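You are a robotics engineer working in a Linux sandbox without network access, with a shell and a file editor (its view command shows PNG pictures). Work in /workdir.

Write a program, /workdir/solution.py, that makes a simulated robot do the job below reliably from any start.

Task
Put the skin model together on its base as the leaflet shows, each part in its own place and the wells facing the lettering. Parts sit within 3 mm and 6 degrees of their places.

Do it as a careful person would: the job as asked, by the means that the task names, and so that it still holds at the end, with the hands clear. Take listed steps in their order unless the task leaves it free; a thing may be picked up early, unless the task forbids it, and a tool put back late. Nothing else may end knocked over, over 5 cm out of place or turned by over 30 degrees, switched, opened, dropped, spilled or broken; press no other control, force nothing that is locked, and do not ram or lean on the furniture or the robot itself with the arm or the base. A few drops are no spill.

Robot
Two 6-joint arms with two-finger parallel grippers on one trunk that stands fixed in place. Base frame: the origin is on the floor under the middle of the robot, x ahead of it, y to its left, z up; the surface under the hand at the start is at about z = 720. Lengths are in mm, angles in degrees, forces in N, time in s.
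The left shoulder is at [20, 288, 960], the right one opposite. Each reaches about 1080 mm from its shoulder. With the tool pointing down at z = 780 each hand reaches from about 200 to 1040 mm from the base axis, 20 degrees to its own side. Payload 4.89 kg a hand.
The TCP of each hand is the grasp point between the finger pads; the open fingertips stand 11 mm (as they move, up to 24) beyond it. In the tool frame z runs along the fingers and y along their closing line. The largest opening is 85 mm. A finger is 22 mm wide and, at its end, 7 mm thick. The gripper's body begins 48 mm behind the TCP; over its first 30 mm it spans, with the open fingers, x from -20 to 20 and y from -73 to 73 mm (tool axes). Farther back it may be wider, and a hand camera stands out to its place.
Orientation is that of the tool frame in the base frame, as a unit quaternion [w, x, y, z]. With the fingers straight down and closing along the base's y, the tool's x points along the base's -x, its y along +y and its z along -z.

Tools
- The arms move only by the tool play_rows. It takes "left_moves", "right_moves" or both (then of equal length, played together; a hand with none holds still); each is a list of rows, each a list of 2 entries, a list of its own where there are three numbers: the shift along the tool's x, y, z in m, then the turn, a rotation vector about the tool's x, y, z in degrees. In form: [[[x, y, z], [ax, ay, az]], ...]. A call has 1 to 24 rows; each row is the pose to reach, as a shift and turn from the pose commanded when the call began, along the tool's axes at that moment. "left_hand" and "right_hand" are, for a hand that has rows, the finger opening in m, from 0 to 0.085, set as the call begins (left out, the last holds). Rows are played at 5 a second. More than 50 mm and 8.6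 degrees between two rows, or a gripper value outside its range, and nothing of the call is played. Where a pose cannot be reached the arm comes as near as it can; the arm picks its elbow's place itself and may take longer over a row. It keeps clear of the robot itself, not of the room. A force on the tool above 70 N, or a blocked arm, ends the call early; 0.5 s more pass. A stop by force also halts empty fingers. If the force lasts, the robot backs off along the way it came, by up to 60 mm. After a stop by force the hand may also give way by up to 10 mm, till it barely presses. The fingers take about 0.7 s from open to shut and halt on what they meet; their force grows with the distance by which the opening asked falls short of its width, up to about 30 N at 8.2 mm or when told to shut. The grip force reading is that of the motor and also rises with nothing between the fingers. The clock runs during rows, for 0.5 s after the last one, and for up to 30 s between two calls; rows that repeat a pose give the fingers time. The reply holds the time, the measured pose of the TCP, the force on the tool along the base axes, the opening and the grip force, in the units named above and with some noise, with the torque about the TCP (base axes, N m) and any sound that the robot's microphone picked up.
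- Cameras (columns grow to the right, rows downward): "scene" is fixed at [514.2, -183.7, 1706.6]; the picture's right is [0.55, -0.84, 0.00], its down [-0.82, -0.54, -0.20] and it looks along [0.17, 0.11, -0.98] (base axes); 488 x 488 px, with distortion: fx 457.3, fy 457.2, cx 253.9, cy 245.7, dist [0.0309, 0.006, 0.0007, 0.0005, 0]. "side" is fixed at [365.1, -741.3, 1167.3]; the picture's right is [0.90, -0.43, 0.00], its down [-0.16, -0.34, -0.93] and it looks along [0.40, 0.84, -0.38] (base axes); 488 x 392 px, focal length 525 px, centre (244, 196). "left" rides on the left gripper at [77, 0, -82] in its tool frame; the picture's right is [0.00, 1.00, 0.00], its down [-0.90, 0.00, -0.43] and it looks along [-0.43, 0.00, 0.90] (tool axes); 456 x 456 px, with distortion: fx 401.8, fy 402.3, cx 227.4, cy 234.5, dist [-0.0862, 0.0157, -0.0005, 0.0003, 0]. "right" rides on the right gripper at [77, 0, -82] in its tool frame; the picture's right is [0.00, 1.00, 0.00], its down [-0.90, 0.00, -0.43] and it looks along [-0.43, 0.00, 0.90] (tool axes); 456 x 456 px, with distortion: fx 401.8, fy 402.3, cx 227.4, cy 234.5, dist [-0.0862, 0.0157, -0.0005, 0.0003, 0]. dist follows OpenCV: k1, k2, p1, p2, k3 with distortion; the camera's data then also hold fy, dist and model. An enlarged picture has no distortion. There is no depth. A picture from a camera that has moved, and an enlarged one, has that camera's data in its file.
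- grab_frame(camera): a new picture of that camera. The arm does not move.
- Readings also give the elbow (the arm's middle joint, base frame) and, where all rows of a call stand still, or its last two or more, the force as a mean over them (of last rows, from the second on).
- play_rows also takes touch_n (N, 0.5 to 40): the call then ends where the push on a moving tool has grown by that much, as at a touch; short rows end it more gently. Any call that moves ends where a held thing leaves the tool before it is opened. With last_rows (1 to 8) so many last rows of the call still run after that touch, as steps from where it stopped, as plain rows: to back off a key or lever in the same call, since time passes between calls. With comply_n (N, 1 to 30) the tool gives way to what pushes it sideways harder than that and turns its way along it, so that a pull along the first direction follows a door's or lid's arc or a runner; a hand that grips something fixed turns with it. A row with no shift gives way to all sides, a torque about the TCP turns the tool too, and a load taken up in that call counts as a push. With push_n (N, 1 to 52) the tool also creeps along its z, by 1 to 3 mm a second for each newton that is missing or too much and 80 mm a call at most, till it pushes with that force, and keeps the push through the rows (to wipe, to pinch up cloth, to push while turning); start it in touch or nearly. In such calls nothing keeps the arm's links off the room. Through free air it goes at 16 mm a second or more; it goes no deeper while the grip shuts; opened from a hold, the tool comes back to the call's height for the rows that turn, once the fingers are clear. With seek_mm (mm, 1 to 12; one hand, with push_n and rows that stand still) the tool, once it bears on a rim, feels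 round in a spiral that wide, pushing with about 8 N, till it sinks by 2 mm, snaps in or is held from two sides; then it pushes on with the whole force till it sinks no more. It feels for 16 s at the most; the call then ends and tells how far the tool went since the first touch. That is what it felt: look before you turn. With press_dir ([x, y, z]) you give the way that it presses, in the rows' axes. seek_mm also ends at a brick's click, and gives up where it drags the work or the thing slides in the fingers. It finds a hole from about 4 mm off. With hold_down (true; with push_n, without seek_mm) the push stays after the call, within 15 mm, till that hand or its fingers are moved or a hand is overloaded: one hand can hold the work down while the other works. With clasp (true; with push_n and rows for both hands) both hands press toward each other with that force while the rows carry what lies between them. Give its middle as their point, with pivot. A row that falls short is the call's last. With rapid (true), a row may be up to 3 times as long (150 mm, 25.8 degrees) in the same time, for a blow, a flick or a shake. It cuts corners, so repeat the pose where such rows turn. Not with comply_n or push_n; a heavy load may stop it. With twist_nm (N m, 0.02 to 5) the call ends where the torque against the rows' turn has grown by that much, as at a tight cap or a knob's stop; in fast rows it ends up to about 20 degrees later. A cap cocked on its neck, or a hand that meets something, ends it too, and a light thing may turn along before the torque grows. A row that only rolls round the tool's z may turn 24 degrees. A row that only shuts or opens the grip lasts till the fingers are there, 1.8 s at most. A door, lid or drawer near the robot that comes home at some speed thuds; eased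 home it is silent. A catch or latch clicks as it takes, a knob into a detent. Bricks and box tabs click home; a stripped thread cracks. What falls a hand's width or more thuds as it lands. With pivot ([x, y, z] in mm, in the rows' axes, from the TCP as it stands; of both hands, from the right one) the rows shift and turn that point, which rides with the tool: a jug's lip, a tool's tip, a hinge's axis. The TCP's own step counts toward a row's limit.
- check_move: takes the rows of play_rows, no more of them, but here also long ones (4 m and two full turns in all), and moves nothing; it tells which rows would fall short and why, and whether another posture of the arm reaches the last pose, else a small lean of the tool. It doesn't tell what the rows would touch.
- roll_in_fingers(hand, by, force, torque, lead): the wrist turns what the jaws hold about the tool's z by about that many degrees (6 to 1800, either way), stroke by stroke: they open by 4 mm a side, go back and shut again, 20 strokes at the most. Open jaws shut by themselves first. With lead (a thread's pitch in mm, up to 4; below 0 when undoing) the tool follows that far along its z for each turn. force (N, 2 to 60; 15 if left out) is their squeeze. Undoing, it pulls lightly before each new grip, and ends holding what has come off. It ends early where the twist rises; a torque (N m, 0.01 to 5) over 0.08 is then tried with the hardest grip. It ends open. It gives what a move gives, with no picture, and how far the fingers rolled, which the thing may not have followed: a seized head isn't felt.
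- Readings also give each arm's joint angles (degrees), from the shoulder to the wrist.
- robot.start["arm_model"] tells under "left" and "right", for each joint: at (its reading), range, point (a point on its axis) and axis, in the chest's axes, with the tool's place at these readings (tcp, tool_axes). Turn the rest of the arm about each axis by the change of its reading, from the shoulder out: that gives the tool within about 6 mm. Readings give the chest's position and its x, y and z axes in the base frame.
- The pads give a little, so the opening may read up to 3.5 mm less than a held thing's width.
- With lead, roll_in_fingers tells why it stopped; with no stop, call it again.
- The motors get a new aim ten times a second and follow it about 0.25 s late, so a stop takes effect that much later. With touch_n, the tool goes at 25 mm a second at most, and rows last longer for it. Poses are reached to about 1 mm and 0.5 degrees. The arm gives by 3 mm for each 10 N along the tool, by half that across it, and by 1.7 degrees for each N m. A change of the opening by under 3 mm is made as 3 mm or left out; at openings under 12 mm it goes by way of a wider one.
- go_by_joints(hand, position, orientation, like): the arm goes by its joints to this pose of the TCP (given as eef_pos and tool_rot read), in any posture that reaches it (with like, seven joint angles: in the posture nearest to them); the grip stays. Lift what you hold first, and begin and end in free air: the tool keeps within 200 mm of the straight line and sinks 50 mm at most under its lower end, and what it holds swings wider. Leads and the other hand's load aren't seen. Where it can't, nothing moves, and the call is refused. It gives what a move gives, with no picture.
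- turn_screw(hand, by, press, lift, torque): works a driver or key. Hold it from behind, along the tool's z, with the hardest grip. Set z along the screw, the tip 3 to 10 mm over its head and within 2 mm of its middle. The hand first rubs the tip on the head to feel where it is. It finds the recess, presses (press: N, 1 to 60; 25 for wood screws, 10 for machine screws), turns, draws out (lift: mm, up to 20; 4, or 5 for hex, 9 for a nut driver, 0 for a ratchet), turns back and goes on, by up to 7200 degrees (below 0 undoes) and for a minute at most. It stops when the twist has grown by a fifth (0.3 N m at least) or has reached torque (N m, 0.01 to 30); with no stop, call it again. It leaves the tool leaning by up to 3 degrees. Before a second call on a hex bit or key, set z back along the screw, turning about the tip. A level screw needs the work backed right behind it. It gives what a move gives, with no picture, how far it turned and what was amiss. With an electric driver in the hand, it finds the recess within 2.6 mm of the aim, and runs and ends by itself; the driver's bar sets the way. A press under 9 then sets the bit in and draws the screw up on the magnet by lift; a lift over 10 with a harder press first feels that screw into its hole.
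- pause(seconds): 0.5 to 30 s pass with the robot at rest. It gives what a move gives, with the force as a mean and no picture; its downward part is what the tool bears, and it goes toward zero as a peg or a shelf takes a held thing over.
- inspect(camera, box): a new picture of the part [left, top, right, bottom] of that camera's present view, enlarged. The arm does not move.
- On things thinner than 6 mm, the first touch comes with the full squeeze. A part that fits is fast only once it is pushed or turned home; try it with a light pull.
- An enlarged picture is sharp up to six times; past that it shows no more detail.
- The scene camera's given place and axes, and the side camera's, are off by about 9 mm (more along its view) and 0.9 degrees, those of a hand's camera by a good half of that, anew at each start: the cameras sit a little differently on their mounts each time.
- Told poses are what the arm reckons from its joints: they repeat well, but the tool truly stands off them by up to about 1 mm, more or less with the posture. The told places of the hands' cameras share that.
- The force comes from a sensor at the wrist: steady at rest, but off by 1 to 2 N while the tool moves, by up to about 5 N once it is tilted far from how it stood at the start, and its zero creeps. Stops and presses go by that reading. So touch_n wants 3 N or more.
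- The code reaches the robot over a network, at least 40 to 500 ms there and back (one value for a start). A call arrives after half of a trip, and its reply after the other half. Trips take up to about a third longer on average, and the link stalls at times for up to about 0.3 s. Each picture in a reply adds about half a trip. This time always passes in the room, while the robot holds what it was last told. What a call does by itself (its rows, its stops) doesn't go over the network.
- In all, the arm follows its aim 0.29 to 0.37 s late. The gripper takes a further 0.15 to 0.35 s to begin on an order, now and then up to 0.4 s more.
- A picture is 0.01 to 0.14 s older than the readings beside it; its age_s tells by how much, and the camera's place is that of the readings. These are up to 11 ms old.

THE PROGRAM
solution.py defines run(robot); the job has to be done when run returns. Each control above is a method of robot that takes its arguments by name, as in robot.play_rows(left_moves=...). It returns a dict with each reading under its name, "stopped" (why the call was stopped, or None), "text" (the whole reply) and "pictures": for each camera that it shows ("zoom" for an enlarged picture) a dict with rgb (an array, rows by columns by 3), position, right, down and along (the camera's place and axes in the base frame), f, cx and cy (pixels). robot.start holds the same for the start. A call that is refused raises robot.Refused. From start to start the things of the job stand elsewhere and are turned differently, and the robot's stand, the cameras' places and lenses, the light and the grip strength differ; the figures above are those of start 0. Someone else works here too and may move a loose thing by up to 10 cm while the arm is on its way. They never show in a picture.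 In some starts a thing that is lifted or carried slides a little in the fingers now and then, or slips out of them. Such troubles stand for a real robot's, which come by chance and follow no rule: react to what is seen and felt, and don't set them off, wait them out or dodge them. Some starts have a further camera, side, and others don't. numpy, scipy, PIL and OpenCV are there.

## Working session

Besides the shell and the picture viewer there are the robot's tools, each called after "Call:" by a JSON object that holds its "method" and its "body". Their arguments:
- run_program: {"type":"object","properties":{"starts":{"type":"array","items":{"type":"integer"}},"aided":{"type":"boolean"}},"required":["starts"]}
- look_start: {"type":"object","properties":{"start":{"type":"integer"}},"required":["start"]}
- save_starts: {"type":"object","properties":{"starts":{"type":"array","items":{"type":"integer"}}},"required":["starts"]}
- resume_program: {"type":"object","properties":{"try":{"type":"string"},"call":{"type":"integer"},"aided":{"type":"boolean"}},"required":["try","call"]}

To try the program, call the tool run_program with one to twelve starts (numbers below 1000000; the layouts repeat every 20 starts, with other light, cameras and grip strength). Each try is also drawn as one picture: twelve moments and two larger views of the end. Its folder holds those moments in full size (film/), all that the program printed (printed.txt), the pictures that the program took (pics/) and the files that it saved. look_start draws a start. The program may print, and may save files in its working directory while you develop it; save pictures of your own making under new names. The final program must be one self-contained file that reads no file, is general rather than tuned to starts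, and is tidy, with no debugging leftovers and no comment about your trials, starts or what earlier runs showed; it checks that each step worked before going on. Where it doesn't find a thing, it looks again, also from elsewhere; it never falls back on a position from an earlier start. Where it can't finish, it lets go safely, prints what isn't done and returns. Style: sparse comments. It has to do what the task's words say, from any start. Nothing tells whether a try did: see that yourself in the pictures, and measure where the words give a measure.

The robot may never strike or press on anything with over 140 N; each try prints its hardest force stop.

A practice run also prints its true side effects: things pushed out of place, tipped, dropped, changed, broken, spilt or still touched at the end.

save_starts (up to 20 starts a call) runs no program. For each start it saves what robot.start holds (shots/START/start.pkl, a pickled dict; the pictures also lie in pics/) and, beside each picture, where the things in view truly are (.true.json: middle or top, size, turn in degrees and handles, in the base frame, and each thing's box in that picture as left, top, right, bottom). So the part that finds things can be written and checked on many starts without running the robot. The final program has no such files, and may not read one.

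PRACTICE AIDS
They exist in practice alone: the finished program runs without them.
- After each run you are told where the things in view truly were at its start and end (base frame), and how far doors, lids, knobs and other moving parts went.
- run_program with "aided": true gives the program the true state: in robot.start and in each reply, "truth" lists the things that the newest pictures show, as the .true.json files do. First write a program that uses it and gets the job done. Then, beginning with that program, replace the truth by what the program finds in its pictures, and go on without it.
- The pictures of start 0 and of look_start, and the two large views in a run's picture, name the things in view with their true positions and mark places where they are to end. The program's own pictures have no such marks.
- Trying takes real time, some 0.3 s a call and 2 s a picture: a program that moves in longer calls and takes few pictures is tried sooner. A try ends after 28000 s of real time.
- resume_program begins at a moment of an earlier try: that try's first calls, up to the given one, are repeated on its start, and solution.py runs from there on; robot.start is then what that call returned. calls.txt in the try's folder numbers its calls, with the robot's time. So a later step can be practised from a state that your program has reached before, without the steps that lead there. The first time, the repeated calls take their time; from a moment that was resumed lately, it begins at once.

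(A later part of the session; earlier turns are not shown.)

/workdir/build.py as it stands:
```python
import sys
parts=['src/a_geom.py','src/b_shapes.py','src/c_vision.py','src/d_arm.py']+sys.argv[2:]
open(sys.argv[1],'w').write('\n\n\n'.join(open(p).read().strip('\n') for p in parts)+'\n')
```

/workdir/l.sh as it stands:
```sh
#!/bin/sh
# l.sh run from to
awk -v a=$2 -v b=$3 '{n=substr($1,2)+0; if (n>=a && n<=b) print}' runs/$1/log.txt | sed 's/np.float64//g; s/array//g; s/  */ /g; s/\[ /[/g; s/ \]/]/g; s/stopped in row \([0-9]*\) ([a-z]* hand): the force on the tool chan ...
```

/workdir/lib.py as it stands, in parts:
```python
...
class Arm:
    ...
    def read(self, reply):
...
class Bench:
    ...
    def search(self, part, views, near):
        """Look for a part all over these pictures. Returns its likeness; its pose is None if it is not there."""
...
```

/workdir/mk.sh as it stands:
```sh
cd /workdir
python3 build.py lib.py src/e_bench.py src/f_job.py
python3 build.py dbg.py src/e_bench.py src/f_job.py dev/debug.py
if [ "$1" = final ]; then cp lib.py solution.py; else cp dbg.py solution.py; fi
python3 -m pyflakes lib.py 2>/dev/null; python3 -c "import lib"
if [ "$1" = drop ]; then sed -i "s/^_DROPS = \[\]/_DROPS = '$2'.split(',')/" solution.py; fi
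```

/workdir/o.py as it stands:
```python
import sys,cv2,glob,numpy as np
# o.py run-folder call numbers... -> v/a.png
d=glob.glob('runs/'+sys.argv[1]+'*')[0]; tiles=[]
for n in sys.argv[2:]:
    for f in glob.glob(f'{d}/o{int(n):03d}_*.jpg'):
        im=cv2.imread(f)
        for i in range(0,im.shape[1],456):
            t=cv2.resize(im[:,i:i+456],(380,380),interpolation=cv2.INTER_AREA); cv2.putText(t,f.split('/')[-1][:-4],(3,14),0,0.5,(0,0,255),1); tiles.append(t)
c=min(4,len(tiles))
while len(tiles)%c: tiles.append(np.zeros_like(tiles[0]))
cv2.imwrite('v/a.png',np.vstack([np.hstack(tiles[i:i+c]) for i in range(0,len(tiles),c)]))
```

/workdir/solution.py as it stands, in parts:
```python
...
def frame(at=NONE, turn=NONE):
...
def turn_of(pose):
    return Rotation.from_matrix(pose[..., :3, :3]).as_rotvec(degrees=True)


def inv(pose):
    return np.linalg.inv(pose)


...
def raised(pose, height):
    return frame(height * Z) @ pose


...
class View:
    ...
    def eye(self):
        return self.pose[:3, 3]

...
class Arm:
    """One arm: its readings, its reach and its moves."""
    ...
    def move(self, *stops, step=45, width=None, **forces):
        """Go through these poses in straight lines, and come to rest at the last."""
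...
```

Call:
{"method": "run_program", "body": {"starts": [5000,5121,5242,5363,5487,5608,5729,5853,5974,6096,6217,6339]}}

```text
start 5000: the program ran to its end; ended at 616 s after 331 calls; force stops 0; side effects: none; picture: runs/031_start5000/film.png
truly, at the start (base frame, mm): fat layer middle [870.0, 120.0, 741.0], turned -90.0 degrees; dermis layer middle [900.0, -180.0, 746.0], turned -88.0 degrees; epidermis layer middle [801.0, -10.0, 734.0], turned -90.0 degrees; model artery middle [750.0, 190.0, 742.0], turned -90.0 degrees; model vein middle [750.0, -210.0, 742.0], turned -90.0 degrees; hair follicle middle [660.0, 215.0, 762.0], turned -90.0 degrees; sweat gland middle [663.0, -299.0, 743.0], turned 109.0 degrees; nerve ending middle [653.0, 270.0, 740.0], turned -69.0 degrees; hair follicle middle [660.0, -235.0, 762.0], turned -90.0 degrees; yellow toner plug middle [642.0, -334.0, 726.0], turned 90.0 degrees; purple toner plug middle [642.0, -377.0, 726.0], turned 90.0 degrees; yellow toner plug middle [702.0, -356.0, 726.0], turned 90.0 degrees; red toner plug middle [642.0, -419.0, 726.0], turned 90.0 degrees; purple toner plug middle [702.0, -398.0, 726.0], turned 90.0 degrees; orange toner plug middle [642.0, -462.0, 726.0], turned 90.0 degrees; red toner plug middle [702.0, -440.0, 726.0], turned 90.0 degrees
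truly, at the end (base frame, mm): fat layer middle [705.0, -10.0, 763.0], turned -90.0 degrees; dermis layer middle [705.0, -10.0, 794.0], turned -90.0 degrees; epidermis layer middle [705.0, -9.0, 818.0], turned -90.0 degrees; model artery middle [706.0, 6.0, 776.0], turned -91.0 degrees; model vein middle [705.0, -25.0, 776.0], turned -90.0 degrees; hair follicle middle [683.0, 33.0, 822.0], turned -165.0 degrees; sweat gland middle [683.0, 4.0, 811.0], turned -161.0 degrees; nerve ending middle [683.0, -23.0, 808.0], turned -104.0 degrees; hair follicle middle [683.0, -52.0, 822.0], turned -30.0 degrees; orange toner plug middle [642.0, -462.0, 726.0], turned 90.0 degrees; blue toner plug middle [642.0, -504.0, 726.0], turned 90.0 degrees; red toner plug middle [642.0, -419.0, 726.0], turned 90.0 degrees; green toner plug middle [642.0, -547.0, 726.0], turned 90.0 degrees; purple toner plug middle [642.0, -377.0, 726.0], turned 90.0 degrees; yellow toner plug middle [642.0, -334.0, 726.0], turned 90.0 degrees; purple face towel middle [700.0, 426.0, 743.0], its own corners [[628.0, 504.0, 728.0], [622.0, 347.0, 739.0], [764.0, 355.0, 753.0], [716.0, 482.0, 763.0]], 29% lying open
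The skin model is put together.

start 5121: the program ran to its end; ended at 630 s after 324 calls; force stops 0; side effects: none; picture: runs/031_start5121/film.png
truly, at the start (base frame, mm): fat layer middle [858.0, 271.0, 741.0], turned 84.0 degrees; dermis layer middle [870.0, -40.0, 746.0], turned -90.0 degrees; epidermis layer middle [801.0, 90.0, 734.0], turned -90.0 degrees; model artery middle [750.0, 290.0, 742.0], turned -90.0 degrees; model vein middle [750.0, -110.0, 742.0], turned -90.0 degrees; hair follicle middle [660.0, 315.0, 762.0], turned -90.0 degrees; sweat gland middle [667.0, -64.0, 751.0], turned 111.0 degrees; nerve ending middle [657.0, 227.0, 748.0], turned -111.0 degrees; hair follicle middle [660.0, -135.0, 762.0], turned -90.0 degrees; yellow toner plug middle [642.0, -234.0, 726.0], turned 90.0 degrees; purple toner plug middle [642.0, -277.0, 726.0], turned 90.0 degrees; yellow toner plug middle [702.0, -256.0, 726.0], turned 90.0 degrees; red toner plug middle [642.0, -319.0, 726.0], turned 90.0 degrees; purple toner plug middle [702.0, -298.0, 726.0], turned 90.0 degrees; orange toner plug middle [642.0, -362.0, 726.0], turned 90.0 degrees; skin model base middle [705.0, 90.0, 776.0], turned -90.0 degrees
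truly, at the end (base frame, mm): fat layer middle [705.0, 90.0, 763.0], turned -90.0 degrees; dermis layer middle [705.0, 90.0, 794.0], turned -90.0 degrees; epidermis layer middle [705.0, 90.0, 818.0], turned -90.0 degrees; model artery middle [705.0, 106.0, 776.0], turned -90.0 degrees; model vein middle [705.0, 74.0, 776.0], turned -90.0 degrees; hair follicle middle [683.0, 48.0, 822.0], turned -165.0 degrees; sweat gland middle [682.0, 104.0, 811.0], turned 157.0 degrees; nerve ending middle [683.0, 76.0, 808.0], turned -170.0 degrees; hair follicle middle [683.0, 132.0, 822.0], turned -30.0 degrees; green toner plug middle [642.0, -447.0, 726.0], turned 90.0 degrees; blue toner plug middle [642.0, -404.0, 726.0], turned 90.0 degrees; orange toner plug middle [642.0, -362.0, 726.0], turned 90.0 degrees; red toner plug middle [642.0, -319.0, 726.0], turned 90.0 degrees; purple face towel middle [700.0, 526.0, 743.0], its own corners [[628.0, 604.0, 728.0], [622.0, 447.0, 739.0], [764.0, 455.0, 753.0], [716.0, 582.0, 763.0]], 29% lying open; white towel dish middle [700.0, 525.0, 740.0], turned -90.0 degrees; green toner plug middle [702.0, -468.0, 726.0], turned 90.0 degrees
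The skin model is put together.

start 5242: the program ran to its end; ended at 649 s after 330 calls; force stops 0; side effects: none; picture: runs/031_start5242/film.png
truly, at the start (base frame, mm): fat layer middle [880.0, 210.0, 741.0], turned 83.0 degrees; dermis layer middle [870.0, -90.0, 746.0], turned -90.0 degrees; epidermis layer middle [849.0, 77.0, 734.0], turned 0.0 degrees; model artery middle [750.0, 240.0, 742.0], turned -90.0 degrees; model vein middle [750.0, -160.0, 742.0], turned -90.0 degrees; hair follicle middle [660.0, 265.0, 762.0], turned -90.0 degrees; sweat gland middle [655.0, -246.0, 743.0], turned 49.0 degrees; nerve ending middle [577.0, 160.0, 740.0], turned -25.0 degrees; hair follicle middle [660.0, -185.0, 762.0], turned -90.0 degrees; yellow toner plug middle [642.0, -284.0, 726.0], turned 90.0 degrees; purple toner plug middle [642.0, -327.0, 726.0], turned 90.0 degrees; red toner plug middle [642.0, -369.0, 726.0], turned 90.0 degrees; skin model base middle [705.0, 40.0, 776.0], turned -90.0 degrees; yellow toner plug middle [702.0, -306.0, 726.0], turned 90.0 degrees; purple toner plug middle [702.0, -348.0, 726.0], turned 90.0 degrees; orange toner plug middle [642.0, -412.0, 726.0], turned 90.0 degrees
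truly, at the end (base frame, mm): fat layer middle [705.0, 40.0, 763.0], turned -90.0 degrees; dermis layer middle [705.0, 40.0, 794.0], turned -90.0 degrees; epidermis layer middle [705.0, 40.0, 818.0], turned -90.0 degrees; model artery middle [704.0, 56.0, 776.0], turned -90.0 degrees; model vein middle [705.0, 24.0, 776.0], turned -90.0 degrees; hair follicle middle [681.0, -2.0, 822.0], turned -146.0 degrees; sweat gland middle [682.0, 54.0, 811.0], turned 110.0 degrees; nerve ending middle [682.0, 26.0, 808.0], turned -71.0 degrees; hair follicle middle [681.0, 82.0, 822.0], turned -12.0 degrees; green toner plug middle [642.0, -497.0, 726.0], turned 90.0 degrees; blue toner plug middle [642.0, -454.0, 726.0], turned 90.0 degrees; orange toner plug middle [642.0, -412.0, 726.0], turned 90.0 degrees; red toner plug middle [642.0, -369.0, 726.0], turned 90.0 degrees; purple toner plug middle [642.0, -327.0, 726.0], turned 90.0 degrees; purple face towel middle [700.0, 476.0, 743.0], its own corners [[628.0, 554.0, 728.0], [622.0, 397.0, 739.0], [764.0, 405.0, 753.0], [716.0, 532.0, 763.0]], 29% lying open; white towel dish middle [700.0, 475.0, 740.0], turned -90.0 degrees
Setback: the artery slipped out of the fingers.
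Setback: the epidermis slipped out of the fingers.
The skin model is put together.

start 5363: the program ran to its end; ended at 903 s after 411 calls; force stops 0; side effects: none; picture: runs/031_start5363/film.png
truly, at the start (base frame, mm): fat layer middle [870.0, 120.0, 741.0], turned -90.0 degrees; dermis layer middle [874.0, -180.0, 746.0], turned -92.0 degrees; epidermis layer middle [801.0, -10.0, 734.0], turned -90.0 degrees; model artery middle [750.0, 190.0, 742.0], turned -90.0 degrees; model vein middle [750.0, -210.0, 742.0], turned -90.0 degrees; hair follicle middle [660.0, 215.0, 762.0], turned -90.0 degrees; sweat gland middle [666.0, -161.0, 751.0], turned -122.0 degrees; nerve ending middle [606.0, 288.0, 740.0], turned -168.0 degrees; hair follicle middle [660.0, -235.0, 762.0], turned -90.0 degrees; skin model base middle [705.0, -10.0, 776.0], turned -90.0 degrees; parts board middle [765.0, -10.0, 731.0], turned -90.0 degrees; yellow toner plug middle [642.0, -334.0, 726.0], turned 90.0 degrees; purple toner plug middle [642.0, -377.0, 726.0], turned 90.0 degrees; red toner plug middle [642.0, -419.0, 726.0], turned 90.0 degrees; yellow toner plug middle [702.0, -356.0, 726.0], turned 90.0 degrees; purple face towel middle [700.0, 426.0, 743.0], its own corners [[628.0, 504.0, 728.0], [622.0, 347.0, 739.0], [764.0, 355.0, 753.0], [716.0, 482.0, 763.0]], 29% lying open
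truly, at the end (base frame, mm): fat layer middle [705.0, -10.0, 763.0], turned -90.0 degrees; dermis layer middle [705.0, -11.0, 794.0], turned -90.0 degrees; epidermis layer middle [705.0, -10.0, 818.0], turned -90.0 degrees; model artery middle [706.0, 6.0, 776.0], turned -90.0 degrees; model vein middle [705.0, -27.0, 776.0], turned -90.0 degrees; hair follicle middle [683.0, -53.0, 822.0], turned -120.0 degrees; sweat gland middle [682.0, 4.0, 811.0], turned -62.0 degrees; nerve ending middle [683.0, -25.0, 808.0], turned 151.0 degrees; hair follicle middle [682.0, 31.0, 822.0], turned -15.0 degrees; orange toner plug middle [642.0, -462.0, 726.0], turned 90.0 degrees; blue toner plug middle [642.0, -504.0, 726.0], turned 90.0 degrees; red toner plug middle [642.0, -419.0, 726.0], turned 90.0 degrees; green toner plug middle [642.0, -547.0, 726.0], turned 90.0 degrees; purple toner plug middle [642.0, -377.0, 726.0], turned 90.0 degrees; yellow toner plug middle [642.0, -334.0, 726.0], turned 90.0 degrees; purple face towel middle [700.0, 426.0, 743.0], its own corners [[628.0, 504.0, 728.0], [622.0, 347.0, 739.0], [764.0, 355.0, 753.0], [716.0, 482.0, 763.0]], 29% lying open
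Setback: the artery slipped out of the fingers.
Setback: the dermis is no longer where it was.
Setback: the nerve ending slipped out of the fingers.
The skin model is put together.

start 5487: the program ran to its end; ended at 656 s after 320 calls; force stops 0; side effects: none; picture: runs/031_start5487/film.png
truly, at the start (base frame, mm): fat layer middle [870.0, 170.0, 741.0], turned -90.0 degrees; dermis layer middle [900.0, -152.0, 746.0], turned -93.0 degrees; epidermis layer middle [801.0, 40.0, 734.0], turned -90.0 degrees; model artery middle [750.0, 240.0, 742.0], turned -90.0 degrees; model vein middle [750.0, -160.0, 742.0], turned -90.0 degrees; hair follicle middle [660.0, 265.0, 762.0], turned -90.0 degrees; sweat gland middle [696.0, -196.0, 751.0], turned -8.0 degrees; nerve ending middle [619.0, 176.0, 748.0], turned 124.0 degrees; hair follicle middle [660.0, -185.0, 762.0], turned -90.0 degrees; yellow toner plug middle [642.0, -284.0, 726.0], turned 90.0 degrees; purple toner plug middle [642.0, -327.0, 726.0], turned 90.0 degrees; yellow toner plug middle [702.0, -306.0, 726.0], turned 90.0 degrees; red toner plug middle [642.0, -369.0, 726.0], turned 90.0 degrees; purple toner plug middle [702.0, -348.0, 726.0], turned 90.0 degrees; orange toner plug middle [642.0, -412.0, 726.0], turned 90.0 degrees; red toner plug middle [702.0, -390.0, 726.0], turned 90.0 degrees
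truly, at the end (base frame, mm): fat layer middle [705.0, 40.0, 763.0], turned -90.0 degrees; dermis layer middle [706.0, 40.0, 794.0], turned -90.0 degrees; epidermis layer middle [705.0, 40.0, 818.0], turned -90.0 degrees; model artery middle [705.0, 56.0, 776.0], turned -90.0 degrees; model vein middle [705.0, 24.0, 776.0], turned -90.0 degrees; hair follicle middle [683.0, -2.0, 822.0], turned -150.0 degrees; sweat gland middle [683.0, 54.0, 811.0], turned 80.0 degrees; nerve ending middle [683.0, 26.0, 808.0], turned 65.0 degrees; hair follicle middle [682.0, 82.0, 822.0], turned -45.0 degrees; green toner plug middle [642.0, -497.0, 726.0], turned 90.0 degrees; blue toner plug middle [642.0, -454.0, 726.0], turned 90.0 degrees; orange toner plug middle [642.0, -412.0, 726.0], turned 90.0 degrees; red toner plug middle [642.0, -369.0, 726.0], turned 90.0 degrees; purple toner plug middle [642.0, -327.0, 726.0], turned 90.0 degrees; purple face towel middle [700.0, 476.0, 743.0], its own corners [[628.0, 554.0, 728.0], [622.0, 397.0, 739.0], [764.0, 405.0, 753.0], [716.0, 532.0, 763.0]], 29% lying open; white towel dish middle [700.0, 475.0, 740.0], turned -90.0 degrees
The skin model is put together.

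start 5608: the program ran to its end; ended at 1161 s after 557 calls; force stops 0; side effects: none; picture: runs/031_start5608/film.png
truly, at the start (base frame, mm): fat layer middle [870.0, 170.0, 741.0], turned -90.0 degrees; dermis layer middle [898.0, -138.0, 746.0], turned 93.0 degrees; epidermis layer middle [801.0, 40.0, 734.0], turned -90.0 degrees; model artery middle [750.0, 240.0, 742.0], turned -90.0 degrees; model vein middle [750.0, -160.0, 742.0], turned -90.0 degrees; hair follicle middle [660.0, 265.0, 762.0], turned -90.0 degrees; sweat gland middle [690.0, -249.0, 743.0], turned 161.0 degrees; nerve ending middle [587.0, 367.0, 740.0], turned 22.0 degrees; hair follicle middle [660.0, -185.0, 762.0], turned -90.0 degrees; orange toner plug middle [642.0, -412.0, 726.0], turned 90.0 degrees; blue toner plug middle [642.0, -454.0, 726.0], turned 90.0 degrees; orange toner plug middle [702.0, -433.0, 726.0], turned 90.0 degrees; red toner plug middle [702.0, -390.0, 726.0], turned 90.0 degrees; blue toner plug middle [702.0, -476.0, 726.0], turned 90.0 degrees; red toner plug middle [642.0, -369.0, 726.0], turned 90.0 degrees; green toner plug middle [642.0, -497.0, 726.0], turned 90.0 degrees
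truly, at the end (base frame, mm): fat layer middle [705.0, 40.0, 763.0], turned -90.0 degrees; dermis layer middle [705.0, 40.0, 794.0], turned -90.0 degrees; epidermis layer middle [705.0, 40.0, 818.0], turned -90.0 degrees; model artery middle [705.0, 56.0, 776.0], turned -90.0 degrees; model vein middle [705.0, 24.0, 776.0], turned -90.0 degrees; hair follicle middle [682.0, -1.0, 822.0], turned 123.0 degrees; sweat gland middle [683.0, 55.0, 811.0], turned -179.0 degrees; nerve ending middle [682.0, 27.0, 808.0], turned -32.0 degrees; hair follicle middle [682.0, 83.0, 822.0], turned -30.0 degrees; green toner plug middle [642.0, -497.0, 726.0], turned 90.0 degrees; blue toner plug middle [642.0, -454.0, 726.0], turned 90.0 degrees; orange toner plug middle [642.0, -412.0, 726.0], turned 90.0 degrees; red toner plug middle [642.0, -369.0, 726.0], turned 90.0 degrees; purple toner plug middle [642.0, -327.0, 726.0], turned 90.0 degrees; purple face towel middle [700.0, 476.0, 743.0], its own corners [[628.0, 554.0, 728.0], [622.0, 397.0, 739.0], [764.0, 405.0, 753.0], [716.0, 532.0, 763.0]], 29% lying open; white towel dish middle [700.0, 475.0, 740.0], turned -90.0 degrees
Setback: the fat layer slipped out of the fingers.
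Setback: the sweat gland slipped out of the fingers.
Setback: the sweat gland slipped out of the fingers.
Setback: the nerve ending slipped out of the fingers.
Setback: the nerve ending slipped out of the fingers.
Setback: the right hair slipped out of the fingers.
The skin model is put together.

start 5729: the program ran to its end; ended at 742 s after 379 calls; force stops 0; side effects: none; picture: runs/031_start5729/film.png
truly, at the start (base frame, mm): fat layer middle [870.0, 220.0, 741.0], turned -90.0 degrees; dermis layer middle [882.0, 21.0, 746.0], turned -81.0 degrees; epidermis layer middle [801.0, 90.0, 734.0], turned -90.0 degrees; model artery middle [750.0, 290.0, 742.0], turned -90.0 degrees; model vein middle [750.0, -110.0, 742.0], turned -90.0 degrees; hair follicle middle [660.0, 315.0, 762.0], turned -90.0 degrees; sweat gland middle [677.0, -199.0, 727.0], turned 0.0 degrees; nerve ending middle [631.0, 348.0, 740.0], turned -169.0 degrees; hair follicle middle [660.0, -135.0, 762.0], turned -90.0 degrees; purple toner plug middle [642.0, -277.0, 726.0], turned 90.0 degrees; red toner plug middle [642.0, -319.0, 726.0], turned 90.0 degrees; yellow toner plug middle [642.0, -234.0, 726.0], turned 90.0 degrees; orange toner plug middle [642.0, -362.0, 726.0], turned 90.0 degrees; purple face towel middle [700.0, 526.0, 743.0], its own corners [[628.0, 604.0, 728.0], [622.0, 447.0, 739.0], [764.0, 455.0, 753.0], [716.0, 582.0, 763.0]], 29% lying open; purple toner plug middle [702.0, -298.0, 726.0], turned 90.0 degrees; yellow toner plug middle [702.0, -256.0, 726.0], turned 90.0 degrees
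truly, at the end (base frame, mm): fat layer middle [705.0, 90.0, 763.0], turned -90.0 degrees; dermis layer middle [705.0, 89.0, 794.0], turned -90.0 degrees; epidermis layer middle [705.0, 90.0, 818.0], turned -90.0 degrees; model artery middle [706.0, 106.0, 776.0], turned -90.0 degrees; model vein middle [706.0, 74.0, 776.0], turned -90.0 degrees; hair follicle middle [683.0, 131.0, 822.0], turned -135.0 degrees; sweat gland middle [682.0, 103.0, 811.0], turned 45.0 degrees; nerve ending middle [683.0, 75.0, 808.0], turned 115.0 degrees; hair follicle middle [682.0, 48.0, 822.0], turned -14.0 degrees; green toner plug middle [642.0, -447.0, 726.0], turned 90.0 degrees; blue toner plug middle [642.0, -404.0, 726.0], turned 90.0 degrees; orange toner plug middle [642.0, -362.0, 726.0], turned 90.0 degrees; red toner plug middle [642.0, -319.0, 726.0], turned 90.0 degrees; purple face towel middle [700.0, 526.0, 743.0], its own corners [[628.0, 604.0, 728.0], [622.0, 447.0, 739.0], [764.0, 455.0, 753.0], [716.0, 582.0, 763.0]], 29% lying open; white towel dish middle [700.0, 525.0, 740.0], turned -90.0 degrees; green toner plug middle [702.0, -468.0, 726.0], turned 90.0 degrees
Setback: the epidermis is no longer where it was.
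The skin model is put together.

start 5853: the program ran to its end; ended at 842 s after 383 calls; force stops 0; side effects: none; picture: runs/031_start5853/film.png
truly, at the start (base frame, mm): fat layer middle [853.0, 222.0, 741.0], turned 107.0 degrees; dermis layer middle [870.0, -90.0, 746.0], turned -90.0 degrees; epidermis layer middle [801.0, 40.0, 734.0], turned -90.0 degrees; model artery middle [750.0, 240.0, 742.0], turned -90.0 degrees; model vein middle [750.0, -160.0, 742.0], turned -90.0 degrees; hair follicle middle [660.0, 265.0, 762.0], turned -90.0 degrees; sweat gland middle [659.0, -95.0, 751.0], turned -122.0 degrees; nerve ending middle [654.0, 159.0, 748.0], turned -11.0 degrees; hair follicle middle [660.0, -185.0, 762.0], turned -90.0 degrees; yellow toner plug middle [642.0, -284.0, 726.0], turned 90.0 degrees; yellow toner plug middle [702.0, -306.0, 726.0], turned 90.0 degrees; purple toner plug middle [642.0, -327.0, 726.0], turned 90.0 degrees; purple toner plug middle [702.0, -348.0, 726.0], turned 90.0 degrees; red toner plug middle [642.0, -369.0, 726.0], turned 90.0 degrees; red toner plug middle [702.0, -390.0, 726.0], turned 90.0 degrees; orange toner plug middle [642.0, -412.0, 726.0], turned 90.0 degrees
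truly, at the end (base frame, mm): fat layer middle [705.0, 40.0, 763.0], turned -90.0 degrees; dermis layer middle [705.0, 40.0, 794.0], turned -90.0 degrees; epidermis layer middle [705.0, 40.0, 818.0], turned -90.0 degrees; model artery middle [706.0, 56.0, 776.0], turned -90.0 degrees; model vein middle [705.0, 24.0, 776.0], turned -90.0 degrees; hair follicle middle [683.0, 82.0, 822.0], turned -179.0 degrees; sweat gland middle [682.0, 54.0, 811.0], turned -75.0 degrees; nerve ending middle [682.0, 26.0, 808.0], turned -25.0 degrees; hair follicle middle [683.0, -2.0, 822.0], turned -15.0 degrees; green toner plug middle [642.0, -497.0, 726.0], turned 90.0 degrees; blue toner plug middle [642.0, -454.0, 726.0], turned 90.0 degrees; orange toner plug middle [642.0, -412.0, 726.0], turned 90.0 degrees; red toner plug middle [642.0, -369.0, 726.0], turned 90.0 degrees; purple toner plug middle [642.0, -327.0, 726.0], turned 90.0 degrees; purple face towel middle [700.0, 476.0, 743.0], its own corners [[628.0, 554.0, 728.0], [622.0, 397.0, 739.0], [764.0, 405.0, 753.0], [716.0, 532.0, 763.0]], 29% lying open; white towel dish middle [700.0, 475.0, 740.0], turned -90.0 degrees
Setback: the dermis is no longer where it was.
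Setback: the dermis slipped out of the fingers.
The skin model is put together.

start 5974: the program ran to its end; ended at 1205 s after 548 calls; force stops 0; side effects: none; picture: runs/031_start5974/film.png
truly, at the start (base frame, mm): fat layer middle [817.0, 288.0, 741.0], turned 1.0 degrees; dermis layer middle [870.0, 10.0, 746.0], turned -90.0 degrees; epidermis layer middle [851.0, 197.0, 734.0], turned -178.0 degrees; model artery middle [750.0, 340.0, 742.0], turned -90.0 degrees; model vein middle [750.0, -60.0, 742.0], turned -90.0 degrees; hair follicle middle [660.0, 365.0, 762.0], turned -90.0 degrees; sweat gland middle [683.0, 14.0, 751.0], turned 63.0 degrees; nerve ending middle [671.0, 444.0, 740.0], turned 142.0 degrees; hair follicle middle [660.0, -85.0, 762.0], turned -90.0 degrees; yellow toner plug middle [642.0, -184.0, 726.0], turned 90.0 degrees; purple toner plug middle [642.0, -227.0, 726.0], turned 90.0 degrees; yellow toner plug middle [702.0, -206.0, 726.0], turned 90.0 degrees; purple toner plug middle [702.0, -248.0, 726.0], turned 90.0 degrees; red toner plug middle [642.0, -269.0, 726.0], turned 90.0 degrees; red toner plug middle [702.0, -290.0, 726.0], turned 90.0 degrees; orange toner plug middle [642.0, -312.0, 726.0], turned 90.0 degrees
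truly, at the end (base frame, mm): fat layer middle [706.0, 140.0, 763.0], turned -90.0 degrees; dermis layer middle [706.0, 139.0, 794.0], turned -90.0 degrees; epidermis layer middle [706.0, 139.0, 818.0], turned -90.0 degrees; model artery middle [706.0, 156.0, 776.0], turned 90.0 degrees; model vein middle [706.0, 124.0, 776.0], turned -90.0 degrees; hair follicle middle [683.0, 181.0, 822.0], turned -166.0 degrees; sweat gland middle [683.0, 153.0, 811.0], turned 49.0 degrees; nerve ending middle [683.0, 125.0, 808.0], turned 105.0 degrees; hair follicle middle [683.0, 97.0, 822.0], turned -13.0 degrees; green toner plug middle [642.0, -397.0, 726.0], turned 90.0 degrees; blue toner plug middle [642.0, -354.0, 726.0], turned 90.0 degrees; orange toner plug middle [642.0, -312.0, 726.0], turned 90.0 degrees; purple face towel middle [700.0, 576.0, 743.0], its own corners [[628.0, 654.0, 728.0], [622.0, 497.0, 739.0], [764.0, 505.0, 753.0], [716.0, 632.0, 763.0]], 29% lying open; green toner plug middle [702.0, -418.0, 726.0], turned 90.0 degrees; white towel dish middle [700.0, 575.0, 740.0], turned -90.0 degrees; red toner plug middle [642.0, -269.0, 726.0], turned 90.0 degrees
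Setback: the fat layer does not go into its place.
Setback: the fat layer does not go into its place.
Setback: the fat layer does not go into its place.
Setback: the artery slipped out of the fingers.
The skin model is put together.

start 6096: the program ran to its end; ended at 612 s after 320 calls; force stops 0; side effects: none; picture: runs/031_start6096/film.png
truly, at the start (base frame, mm): fat layer middle [868.0, 261.0, 741.0], turned -115.0 degrees; dermis layer middle [880.0, -90.0, 746.0], turned -105.0 degrees; epidermis layer middle [801.0, 90.0, 734.0], turned -90.0 degrees; model artery middle [750.0, 290.0, 742.0], turned -90.0 degrees; model vein middle [750.0, -110.0, 742.0], turned -90.0 degrees; hair follicle middle [660.0, 315.0, 762.0], turned -90.0 degrees; sweat gland middle [692.0, -77.0, 751.0], turned 14.0 degrees; nerve ending middle [587.0, 162.0, 740.0], turned -177.0 degrees; hair follicle middle [660.0, -135.0, 762.0], turned -90.0 degrees; yellow toner plug middle [642.0, -234.0, 726.0], turned 90.0 degrees; purple toner plug middle [642.0, -277.0, 726.0], turned 90.0 degrees; yellow toner plug middle [702.0, -256.0, 726.0], turned 90.0 degrees; red toner plug middle [642.0, -319.0, 726.0], turned 90.0 degrees; purple toner plug middle [702.0, -298.0, 726.0], turned 90.0 degrees; red toner plug middle [702.0, -340.0, 726.0], turned 90.0 degrees; orange toner plug middle [642.0, -362.0, 726.0], turned 90.0 degrees
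truly, at the end (base frame, mm): fat layer middle [705.0, 90.0, 763.0], turned -90.0 degrees; dermis layer middle [705.0, 90.0, 794.0], turned -90.0 degrees; epidermis layer middle [705.0, 90.0, 818.0], turned -90.0 degrees; model artery middle [705.0, 106.0, 776.0], turned -90.0 degrees; model vein middle [705.0, 74.0, 776.0], turned -90.0 degrees; hair follicle middle [683.0, 132.0, 822.0], turned -149.0 degrees; sweat gland middle [683.0, 104.0, 811.0], turned 88.0 degrees; nerve ending middle [683.0, 76.0, 808.0], turned 124.0 degrees; hair follicle middle [683.0, 48.0, 822.0], turned -30.0 degrees; green toner plug middle [642.0, -447.0, 726.0], turned 90.0 degrees; blue toner plug middle [642.0, -404.0, 726.0], turned 90.0 degrees; orange toner plug middle [642.0, -362.0, 726.0], turned 90.0 degrees; red toner plug middle [642.0, -319.0, 726.0], turned 90.0 degrees; purple face towel middle [700.0, 526.0, 743.0], its own corners [[628.0, 604.0, 728.0], [622.0, 447.0, 739.0], [764.0, 455.0, 753.0], [716.0, 582.0, 763.0]], 29% lying open; white towel dish middle [700.0, 525.0, 740.0], turned -90.0 degrees; green toner plug middle [702.0, -468.0, 726.0], turned 90.0 degrees
The skin model is put together.

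start 6217: the program ran to its end; ended at 705 s after 341 calls; force stops 0; side effects: none; picture: runs/031_start6217/film.png
truly, at the start (base frame, mm): fat layer middle [894.0, -8.0, 741.0], turned 94.0 degrees; dermis layer middle [870.0, -190.0, 746.0], turned -90.0 degrees; epidermis layer middle [801.0, -60.0, 734.0], turned -90.0 degrees; model artery middle [750.0, 140.0, 742.0], turned -90.0 degrees; model vein middle [750.0, -260.0, 742.0], turned -90.0 degrees; hair follicle middle [660.0, 165.0, 762.0], turned -90.0 degrees; sweat gland middle [690.0, -349.0, 743.0], turned -12.0 degrees; nerve ending middle [691.0, 169.0, 748.0], turned -174.0 degrees; hair follicle middle [660.0, -285.0, 762.0], turned -90.0 degrees; yellow toner plug middle [642.0, -384.0, 726.0], turned 90.0 degrees; purple toner plug middle [642.0, -427.0, 726.0], turned 90.0 degrees; red toner plug middle [642.0, -469.0, 726.0], turned 90.0 degrees; yellow toner plug middle [702.0, -406.0, 726.0], turned 90.0 degrees; purple toner plug middle [702.0, -448.0, 726.0], turned 90.0 degrees; skin model base middle [705.0, -60.0, 776.0], turned -90.0 degrees; orange toner plug middle [642.0, -512.0, 726.0], turned 90.0 degrees
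truly, at the end (base frame, mm): fat layer middle [705.0, -60.0, 763.0], turned -90.0 degrees; dermis layer middle [705.0, -60.0, 794.0], turned -90.0 degrees; epidermis layer middle [705.0, -60.0, 818.0], turned -90.0 degrees; model artery middle [706.0, -44.0, 776.0], turned -90.0 degrees; model vein middle [706.0, -76.0, 776.0], turned -90.0 degrees; hair follicle middle [682.0, -101.0, 822.0], turned 179.0 degrees; sweat gland middle [683.0, -45.0, 811.0], turned 63.0 degrees; nerve ending middle [683.0, -73.0, 808.0], turned 96.0 degrees; hair follicle middle [683.0, -17.0, 822.0], turned -14.0 degrees; red toner plug middle [642.0, -469.0, 726.0], turned 90.0 degrees; orange toner plug middle [642.0, -512.0, 726.0], turned 90.0 degrees; purple toner plug middle [642.0, -427.0, 726.0], turned 90.0 degrees; blue toner plug middle [642.0, -554.0, 726.0], turned 90.0 degrees; yellow toner plug middle [642.0, -384.0, 726.0], turned 90.0 degrees; green toner plug middle [642.0, -597.0, 726.0], turned 90.0 degrees; red toner plug middle [702.0, -490.0, 726.0], turned 90.0 degrees
The skin model is put together.

start 6339: the program ran to its end; ended at 686 s after 333 calls; force stops 0; side effects: none; picture: runs/031_start6339/film.png
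truly, at the start (base frame, mm): fat layer middle [873.0, 239.0, 741.0], turned 89.0 degrees; dermis layer middle [898.0, -3.0, 746.0], turned 93.0 degrees; epidermis layer middle [801.0, 40.0, 734.0], turned -90.0 degrees; model artery middle [750.0, 240.0, 742.0], turned -90.0 degrees; model vein middle [750.0, -160.0, 742.0], turned -90.0 degrees; hair follicle middle [660.0, 265.0, 762.0], turned -90.0 degrees; sweat gland middle [682.0, -81.0, 751.0], turned 71.0 degrees; nerve ending middle [647.0, 179.0, 748.0], turned 20.0 degrees; hair follicle middle [660.0, -185.0, 762.0], turned -90.0 degrees; purple toner plug middle [642.0, -327.0, 726.0], turned 90.0 degrees; yellow toner plug middle [642.0, -284.0, 726.0], turned 90.0 degrees; red toner plug middle [642.0, -369.0, 726.0], turned 90.0 degrees; yellow toner plug middle [702.0, -306.0, 726.0], turned 90.0 degrees; purple toner plug middle [702.0, -348.0, 726.0], turned 90.0 degrees; orange toner plug middle [642.0, -412.0, 726.0], turned 90.0 degrees; red toner plug middle [702.0, -390.0, 726.0], turned 90.0 degrees
truly, at the end (base frame, mm): fat layer middle [706.0, 39.0, 763.0], turned -90.0 degrees; dermis layer middle [706.0, 39.0, 794.0], turned -90.0 degrees; epidermis layer middle [705.0, 39.0, 818.0], turned -90.0 degrees; model artery middle [706.0, 55.0, 776.0], turned -90.0 degrees; model vein middle [706.0, 23.0, 776.0], turned -90.0 degrees; hair follicle middle [683.0, 81.0, 822.0], turned -149.0 degrees; sweat gland middle [683.0, 53.0, 811.0], turned 85.0 degrees; nerve ending middle [683.0, 25.0, 808.0], turned -71.0 degrees; hair follicle middle [683.0, -3.0, 822.0], turned -15.0 degrees; green toner plug middle [642.0, -497.0, 726.0], turned 90.0 degrees; blue toner plug middle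 [642.0, -454.0, 726.0], turned 90.0 degrees; orange toner plug middle [642.0, -412.0, 726.0], turned 90.0 degrees; red toner plug middle [642.0, -369.0, 726.0], turned 90.0 degrees; purple toner plug middle [642.0, -327.0, 726.0], turned 90.0 degrees; purple face towel middle [700.0, 476.0, 743.0], its own corners [[628.0, 554.0, 728.0], [622.0, 397.0, 739.0], [764.0, 405.0, 753.0], [716.0, 532.0, 763.0]], 29% lying open; white towel dish middle [700.0, 475.0, 740.0], turned -90.0 degrees
The skin model is put together.
```

```bash
cd /workdir && cp solution.py dev/final_031.py && sh mk.sh && sed -n 52,66p runs/031_start5974/calls.txt | cut -c1-160
```

```text
52 136.6 s play_rows
53 141.3 s play_rows
54 145.8 s play_rows
55 146.1 s inspect
56 146.7 s inspect
57 149.4 s play_rows
58 151.2 s play_rows
59 152.6 s play_rows
60 153.0 s inspect
61 153.6 s inspect
62 156.9 s play_rows
63 158.8 s play_rows
64 160.3 s play_rows
65 160.7 s inspect
66 161.2 s inspect
```

Call:
{"method": "run_program", "body": {"starts": [5974], "aided": true}}

```text
start 5974: the program ran to its end; ended at 740 s after 336 calls; force stops 0; side effects: none; picture: runs/032_start5974/film.png
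truly, at the start (base frame, mm): fat layer middle [817.0, 288.0, 741.0], turned 1.0 degrees; dermis layer middle [870.0, 10.0, 746.0], turned -90.0 degrees; epidermis layer middle [851.0, 197.0, 734.0], turned -178.0 degrees; model artery middle [750.0, 340.0, 742.0], turned -90.0 degrees; model vein middle [750.0, -60.0, 742.0], turned -90.0 degrees; hair follicle middle [660.0, 365.0, 762.0], turned -90.0 degrees; sweat gland middle [683.0, 14.0, 751.0], turned 63.0 degrees; nerve ending middle [671.0, 444.0, 740.0], turned 142.0 degrees; hair follicle middle [660.0, -85.0, 762.0], turned -90.0 degrees; yellow toner plug middle [642.0, -184.0, 726.0], turned 90.0 degrees; purple toner plug middle [642.0, -227.0, 726.0], turned 90.0 degrees; yellow toner plug middle [702.0, -206.0, 726.0], turned 90.0 degrees; purple toner plug middle [702.0, -248.0, 726.0], turned 90.0 degrees; red toner plug middle [642.0, -269.0, 726.0], turned 90.0 degrees; red toner plug middle [702.0, -290.0, 726.0], turned 90.0 degrees; orange toner plug middle [642.0, -312.0, 726.0], turned 90.0 degrees
truly, at the end (base frame, mm): fat layer middle [705.0, 139.0, 763.0], turned -90.0 degrees; dermis layer middle [705.0, 139.0, 794.0], turned -90.0 degrees; epidermis layer middle [705.0, 139.0, 818.0], turned -90.0 degrees; model artery middle [706.0, 155.0, 776.0], turned -90.0 degrees; model vein middle [706.0, 123.0, 776.0], turned -90.0 degrees; hair follicle middle [683.0, 181.0, 822.0], turned -139.0 degrees; sweat gland middle [683.0, 153.0, 811.0], turned 49.0 degrees; nerve ending middle [683.0, 125.0, 808.0], turned 111.0 degrees; hair follicle middle [683.0, 97.0, 822.0], turned 0.0 degrees; green toner plug middle [642.0, -397.0, 726.0], turned 90.0 degrees; blue toner plug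 middle [642.0, -354.0, 726.0], turned 90.0 degrees; orange toner plug middle [642.0, -312.0, 726.0], turned 90.0 degrees; purple face towel middle [700.0, 576.0, 743.0], its own corners [[628.0, 654.0, 728.0], [622.0, 497.0, 739.0], [764.0, 505.0, 753.0], [716.0, 632.0, 763.0]], 29% lying open; green toner plug middle [702.0, -418.0, 726.0], turned 90.0 degrees; white towel dish middle [700.0, 575.0, 740.0], turned -90.0 degrees; red toner plug middle [642.0, -269.0, 726.0], turned 90.0 degrees
The skin model is put together.
```

```bash
cd /workdir && cp dev/final_031.py solution.py; grep -a "calibrate" runs/032_start5974/log.txt | grep fix | cut -c1-140; ./l.sh 032_start5974 46 80 | grep -v "examine\|recheck" | cut -c1-175; ls runs/031_start5974 runs/031_start5974/pics | head -30 | tr '\n' ' '; ls runs/031_start5974/pics | wc -l
```

```text
[17 40s] calibrate [706.1 139.3 728. ] [ 0.   0.  -0.1] fix [ 0.6 -5.4 -6.9] cpu 1.2
[29 69s] calibrate [705.1 139.1 728.8] [-0.   0.  -0.3] fix [-0.5  5.9  7.3] cpu 1.2
[49 133s] play left [816.6, 289.4, 754.4] F [0.2, -0.4, -0.1] w 68.5 
[50 135s] play left [816.5, 289.2, 754.6] F [-0.1, -0.5, -0.1] w 56.1 
[56 147s] model base 0.85 best 0.85 moved [-0 -0 -0.]
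[56 147s] check_load fat layer 0.90 at [705.9 138.8 857.3] moved [-0.5 -0.3 -0.5] z-axis [-0.6 -0.1] err [-0.1 0.8 0.3] true yaw -90.0 tilt 0
[58 152s] play left [706.4, 140.2, 848.2] F [0.3, -0.2, -1.4] w 56.1 TOUCH4
[61 154s] model base 0.86 best 0.85 moved [-0 -0 0.]
[61 154s] check_load fat layer 0.89 at [705.9 139.2 839.6] moved [-0.3 0 0.1] z-axis [-0.1 0.] err [-0.1 0.2 0.6] true yaw -90.0 tilt 0
[63 160s] play left [706.3, 141.2, 846.7] F [-1.3, 0.6, -1.4] w 56.1 TOUCH5
[66 161s] model base 0.88 best 0.88 moved [-0 -0 0.]
[66 161s] check_load fat layer 0.90 at [705.4 139.9 839.] moved [-0.1 0.1 0.1] z-axis [-0.1 0.1] err [0.4 -0.1 1.] true yaw -90.0 tilt 0
[68 166s] play left [707.5, 140.0, 848.9] F [-1.3, 0.0, -0.3] w 56.1 TOUCH5
[71 168s] model base 0.86 best 0.86 moved [-0 -0 0.]
[71 168s] check_load fat layer 0.90 at [707.1 138.9 840.1] moved [-0 -0 0.] z-axis [0 0.2] err [0.1 -0.1 1.1] true yaw -90.0 tilt 0
[73 173s] play left [705.8, 140.8, 840.6] F [0.3, 3.2, -1.0] w 56.1 
[75 173s] model base 0.87 best 0.87 moved [-0 -0 0.]
[75 173s] check_load fat layer 0.87 at [705 139.9 828.] moved [-0 0 0.1] z-axis [-0.1 0.1] err [0 0.9 1.] true yaw -90.0 tilt 0
[75 173s] check_load fat layer 0.87 at [705 139.9 828.] moved [-0 0 0.1] z-axis [-0.1 0.1] err [0 0.9 1.] true yaw -90.0 tilt 0
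[75 173s] check_load fat layer 0.87 at [705 139.9 828.] moved [-0 0 0.1] z-axis [-0.1 0.1] err [-0 0.9 1.] true yaw -90.0 tilt 0
[76 180s] play left [706.0, 141.1, 776.4] F [0.1, -0.3, 3.3] w 56.1 
runs/031_start5974: calls.txt film film.png pics printed.txt solution.py  runs/031_start5974/pics: 000_left.json 000_left.png 000_right.json 000_right.png 000_scene.json 000_scene.png 000_side.json 000_side.png 004_zoom.json 004_zoom.png 007_zoom.json 007_zoom.png 009_zoom.json 009_zoom.png 013_zoom.json 013_zoom.png 017_zoom.json 017_zoom.png 021_zoom.json 021_zoom.png 025_zoom.json 370
```

```bash
cd /workdir && cat > dev/t_ins.py <<'E'
import glob,re,collections,sys
H=collections.defaultdict(collections.Counter); bad=[]
for f in sorted(glob.glob('/workdir/runs/0*/log.txt')):
    if int(f.split('/')[3][:3])<int(sys.argv[1]): continue
    cur=None; n=0; pend=False
    for l in open(f):
        m=re.search(r'check_load (.*?) [\d.]+ at',l)
        if m:
            cur=m[1]; n+=pend; pend=False
        elif cur and 'TOUCH' in l: pend=True
        elif cur and ('confirm' in l or 'SETBACK' in l):
            H[cur][n]+=1
            if n>1: bad.append((f.split('/')[3],cur,n))
            cur=None; n=0; pend=False
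for k,v in H.items(): print(k,sorted(v.items()))
print(bad)
E
python3 dev/t_ins.py 17; python3 o.py 032_start5974 61
```

```text
fat layer [(0, 87)]
artery [(0, 90)]
vein [(0, 91)]
dermis [(0, 86)]
sweat gland [(0, 85)]
nerve ending [(0, 82)]
left hair [(0, 78)]
right hair [(0, 79)]
epidermis [(0, 72)]
[]
```

View /workdir/v/a.png

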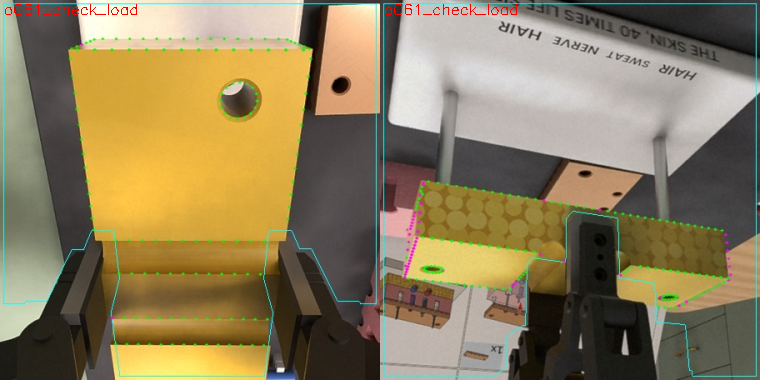

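```bash
cd /workdir && sed -i "s/'TOUCH' in l/'force on the tool' in l/" dev/t_ins.py && python3 dev/t_ins.py 17; python3 - <<'E'
import glob,re,numpy as np
R=[]
for f in sorted(glob.glob('/workdir/runs/0*/log.txt')):
    if int(f.split('/')[3][:3])<17: continue
    m=re.findall(r'calibrate \[(.*?)\] \[(.*?)\] fix',open(f).read())
    if len(m)>=2:
        a=np.mean([np.array((p+' '+t).split(),float) for p,t in m[-2:]],axis=0); R.append((a[0]-705,(a[1]+10+25)%50-25,a[2]-728,a[5]))
R=np.array(R); print(len(R),R.mean(0).round(2),R.std(0).round(2),np.abs(R).max(0).round(2))
E
```

```text
fat layer [(0, 70), (1, 12), (2, 2), (3, 3)]
artery [(0, 90)]
vein [(0, 91)]
dermis [(0, 61), (1, 18), (2, 3), (3, 2), (4, 1), (5, 1)]
sweat gland [(0, 83), (5, 1), (6, 1)]
nerve ending [(0, 82)]
left hair [(0, 78)]
right hair [(0, 78), (1, 1)]
epidermis [(0, 60), (1, 7), (3, 4), (5, 1)]
[('017_start61', 'dermis', 4), ('017_start61', 'epidermis', 3), ('017_start62', 'sweat gland', 5), ('018_start62', 'dermis', 5), ('018_start62', 'dermis', 2), ('019_start73', 'sweat gland', 6), ('020_start83', 'fat layer', 2), ('021_start77', 'fat layer', 3), ('022_start93', 'dermis', 2), ('023_start98', 'epidermis', 3), ('028_start100', 'fat layer', 2), ('028_start107', 'epidermis', 5), ('029_start115', 'dermis', 3), ('029_start117', 'fat layer', 3), ('029_start124', 'dermis', 3), ('029_start124', 'epidermis', 3), ('029_start129', 'dermis', 2), ('032_start5974', 'fat layer', 3), ('032_start5974', 'epidermis', 3)]
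92 [ 0.02  0.01  0.1  -0.04] [0.35 0.34 0.52 0.14] [0.9  1.   1.3  0.35]
```

```bash
cd /workdir && python3 build.py solution.py && cat >> solution.py <<'E'


def run(robot):
    np.set_printoptions(precision=1, suppress=True)
    arm = Arm.__new__(Arm); arm.robot = robot; arm.side = 'left'; arm.offset = np.eye(4); arm.load = None
    arm.read(robot.pause(seconds=0.5)); arm.aim = arm.tool
    top = arm.tool.copy(); top = frame(turn=0.5 * Y) @ top; top[:3, 3] = (705.4, 141.2, 850)
    def board():
        r = robot.inspect(camera='scene', box=[0, 0, 480, 480])
        return [(t['centre'][:2], t['yaw']) for t in r['truth'] if t['name'] in ('skin model base',)]
    for name, kw in (('comply2', dict(step=2, touch_n=10, comply_n=2)), ('plain', dict(step=4, touch_n=9.5)), ('hard', dict(step=4, touch_n=22))):
        for off in ((0, 0), (1.5, 0), (-1.5, 0), (0, 1.5), (0, -1.5), (1.5, -1.5), (-1.5, 1.5)):
            p = frame((*off, 0)) @ top
            arm.move(p); arm.move(p); a = arm.tool[:3, 3]; f0 = arm.force
            ok = arm.move(raised(p, -16), **kw)
            print(name, off, ok, arm.tool[:3, 3] - a, arm.force - f0, turn_of(arm.tool @ inv(p)), board())
            arm.move(raised(arm.aim, 852 - arm.aim[2, 3]), step=5)
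E
```

```text
(no output)
```

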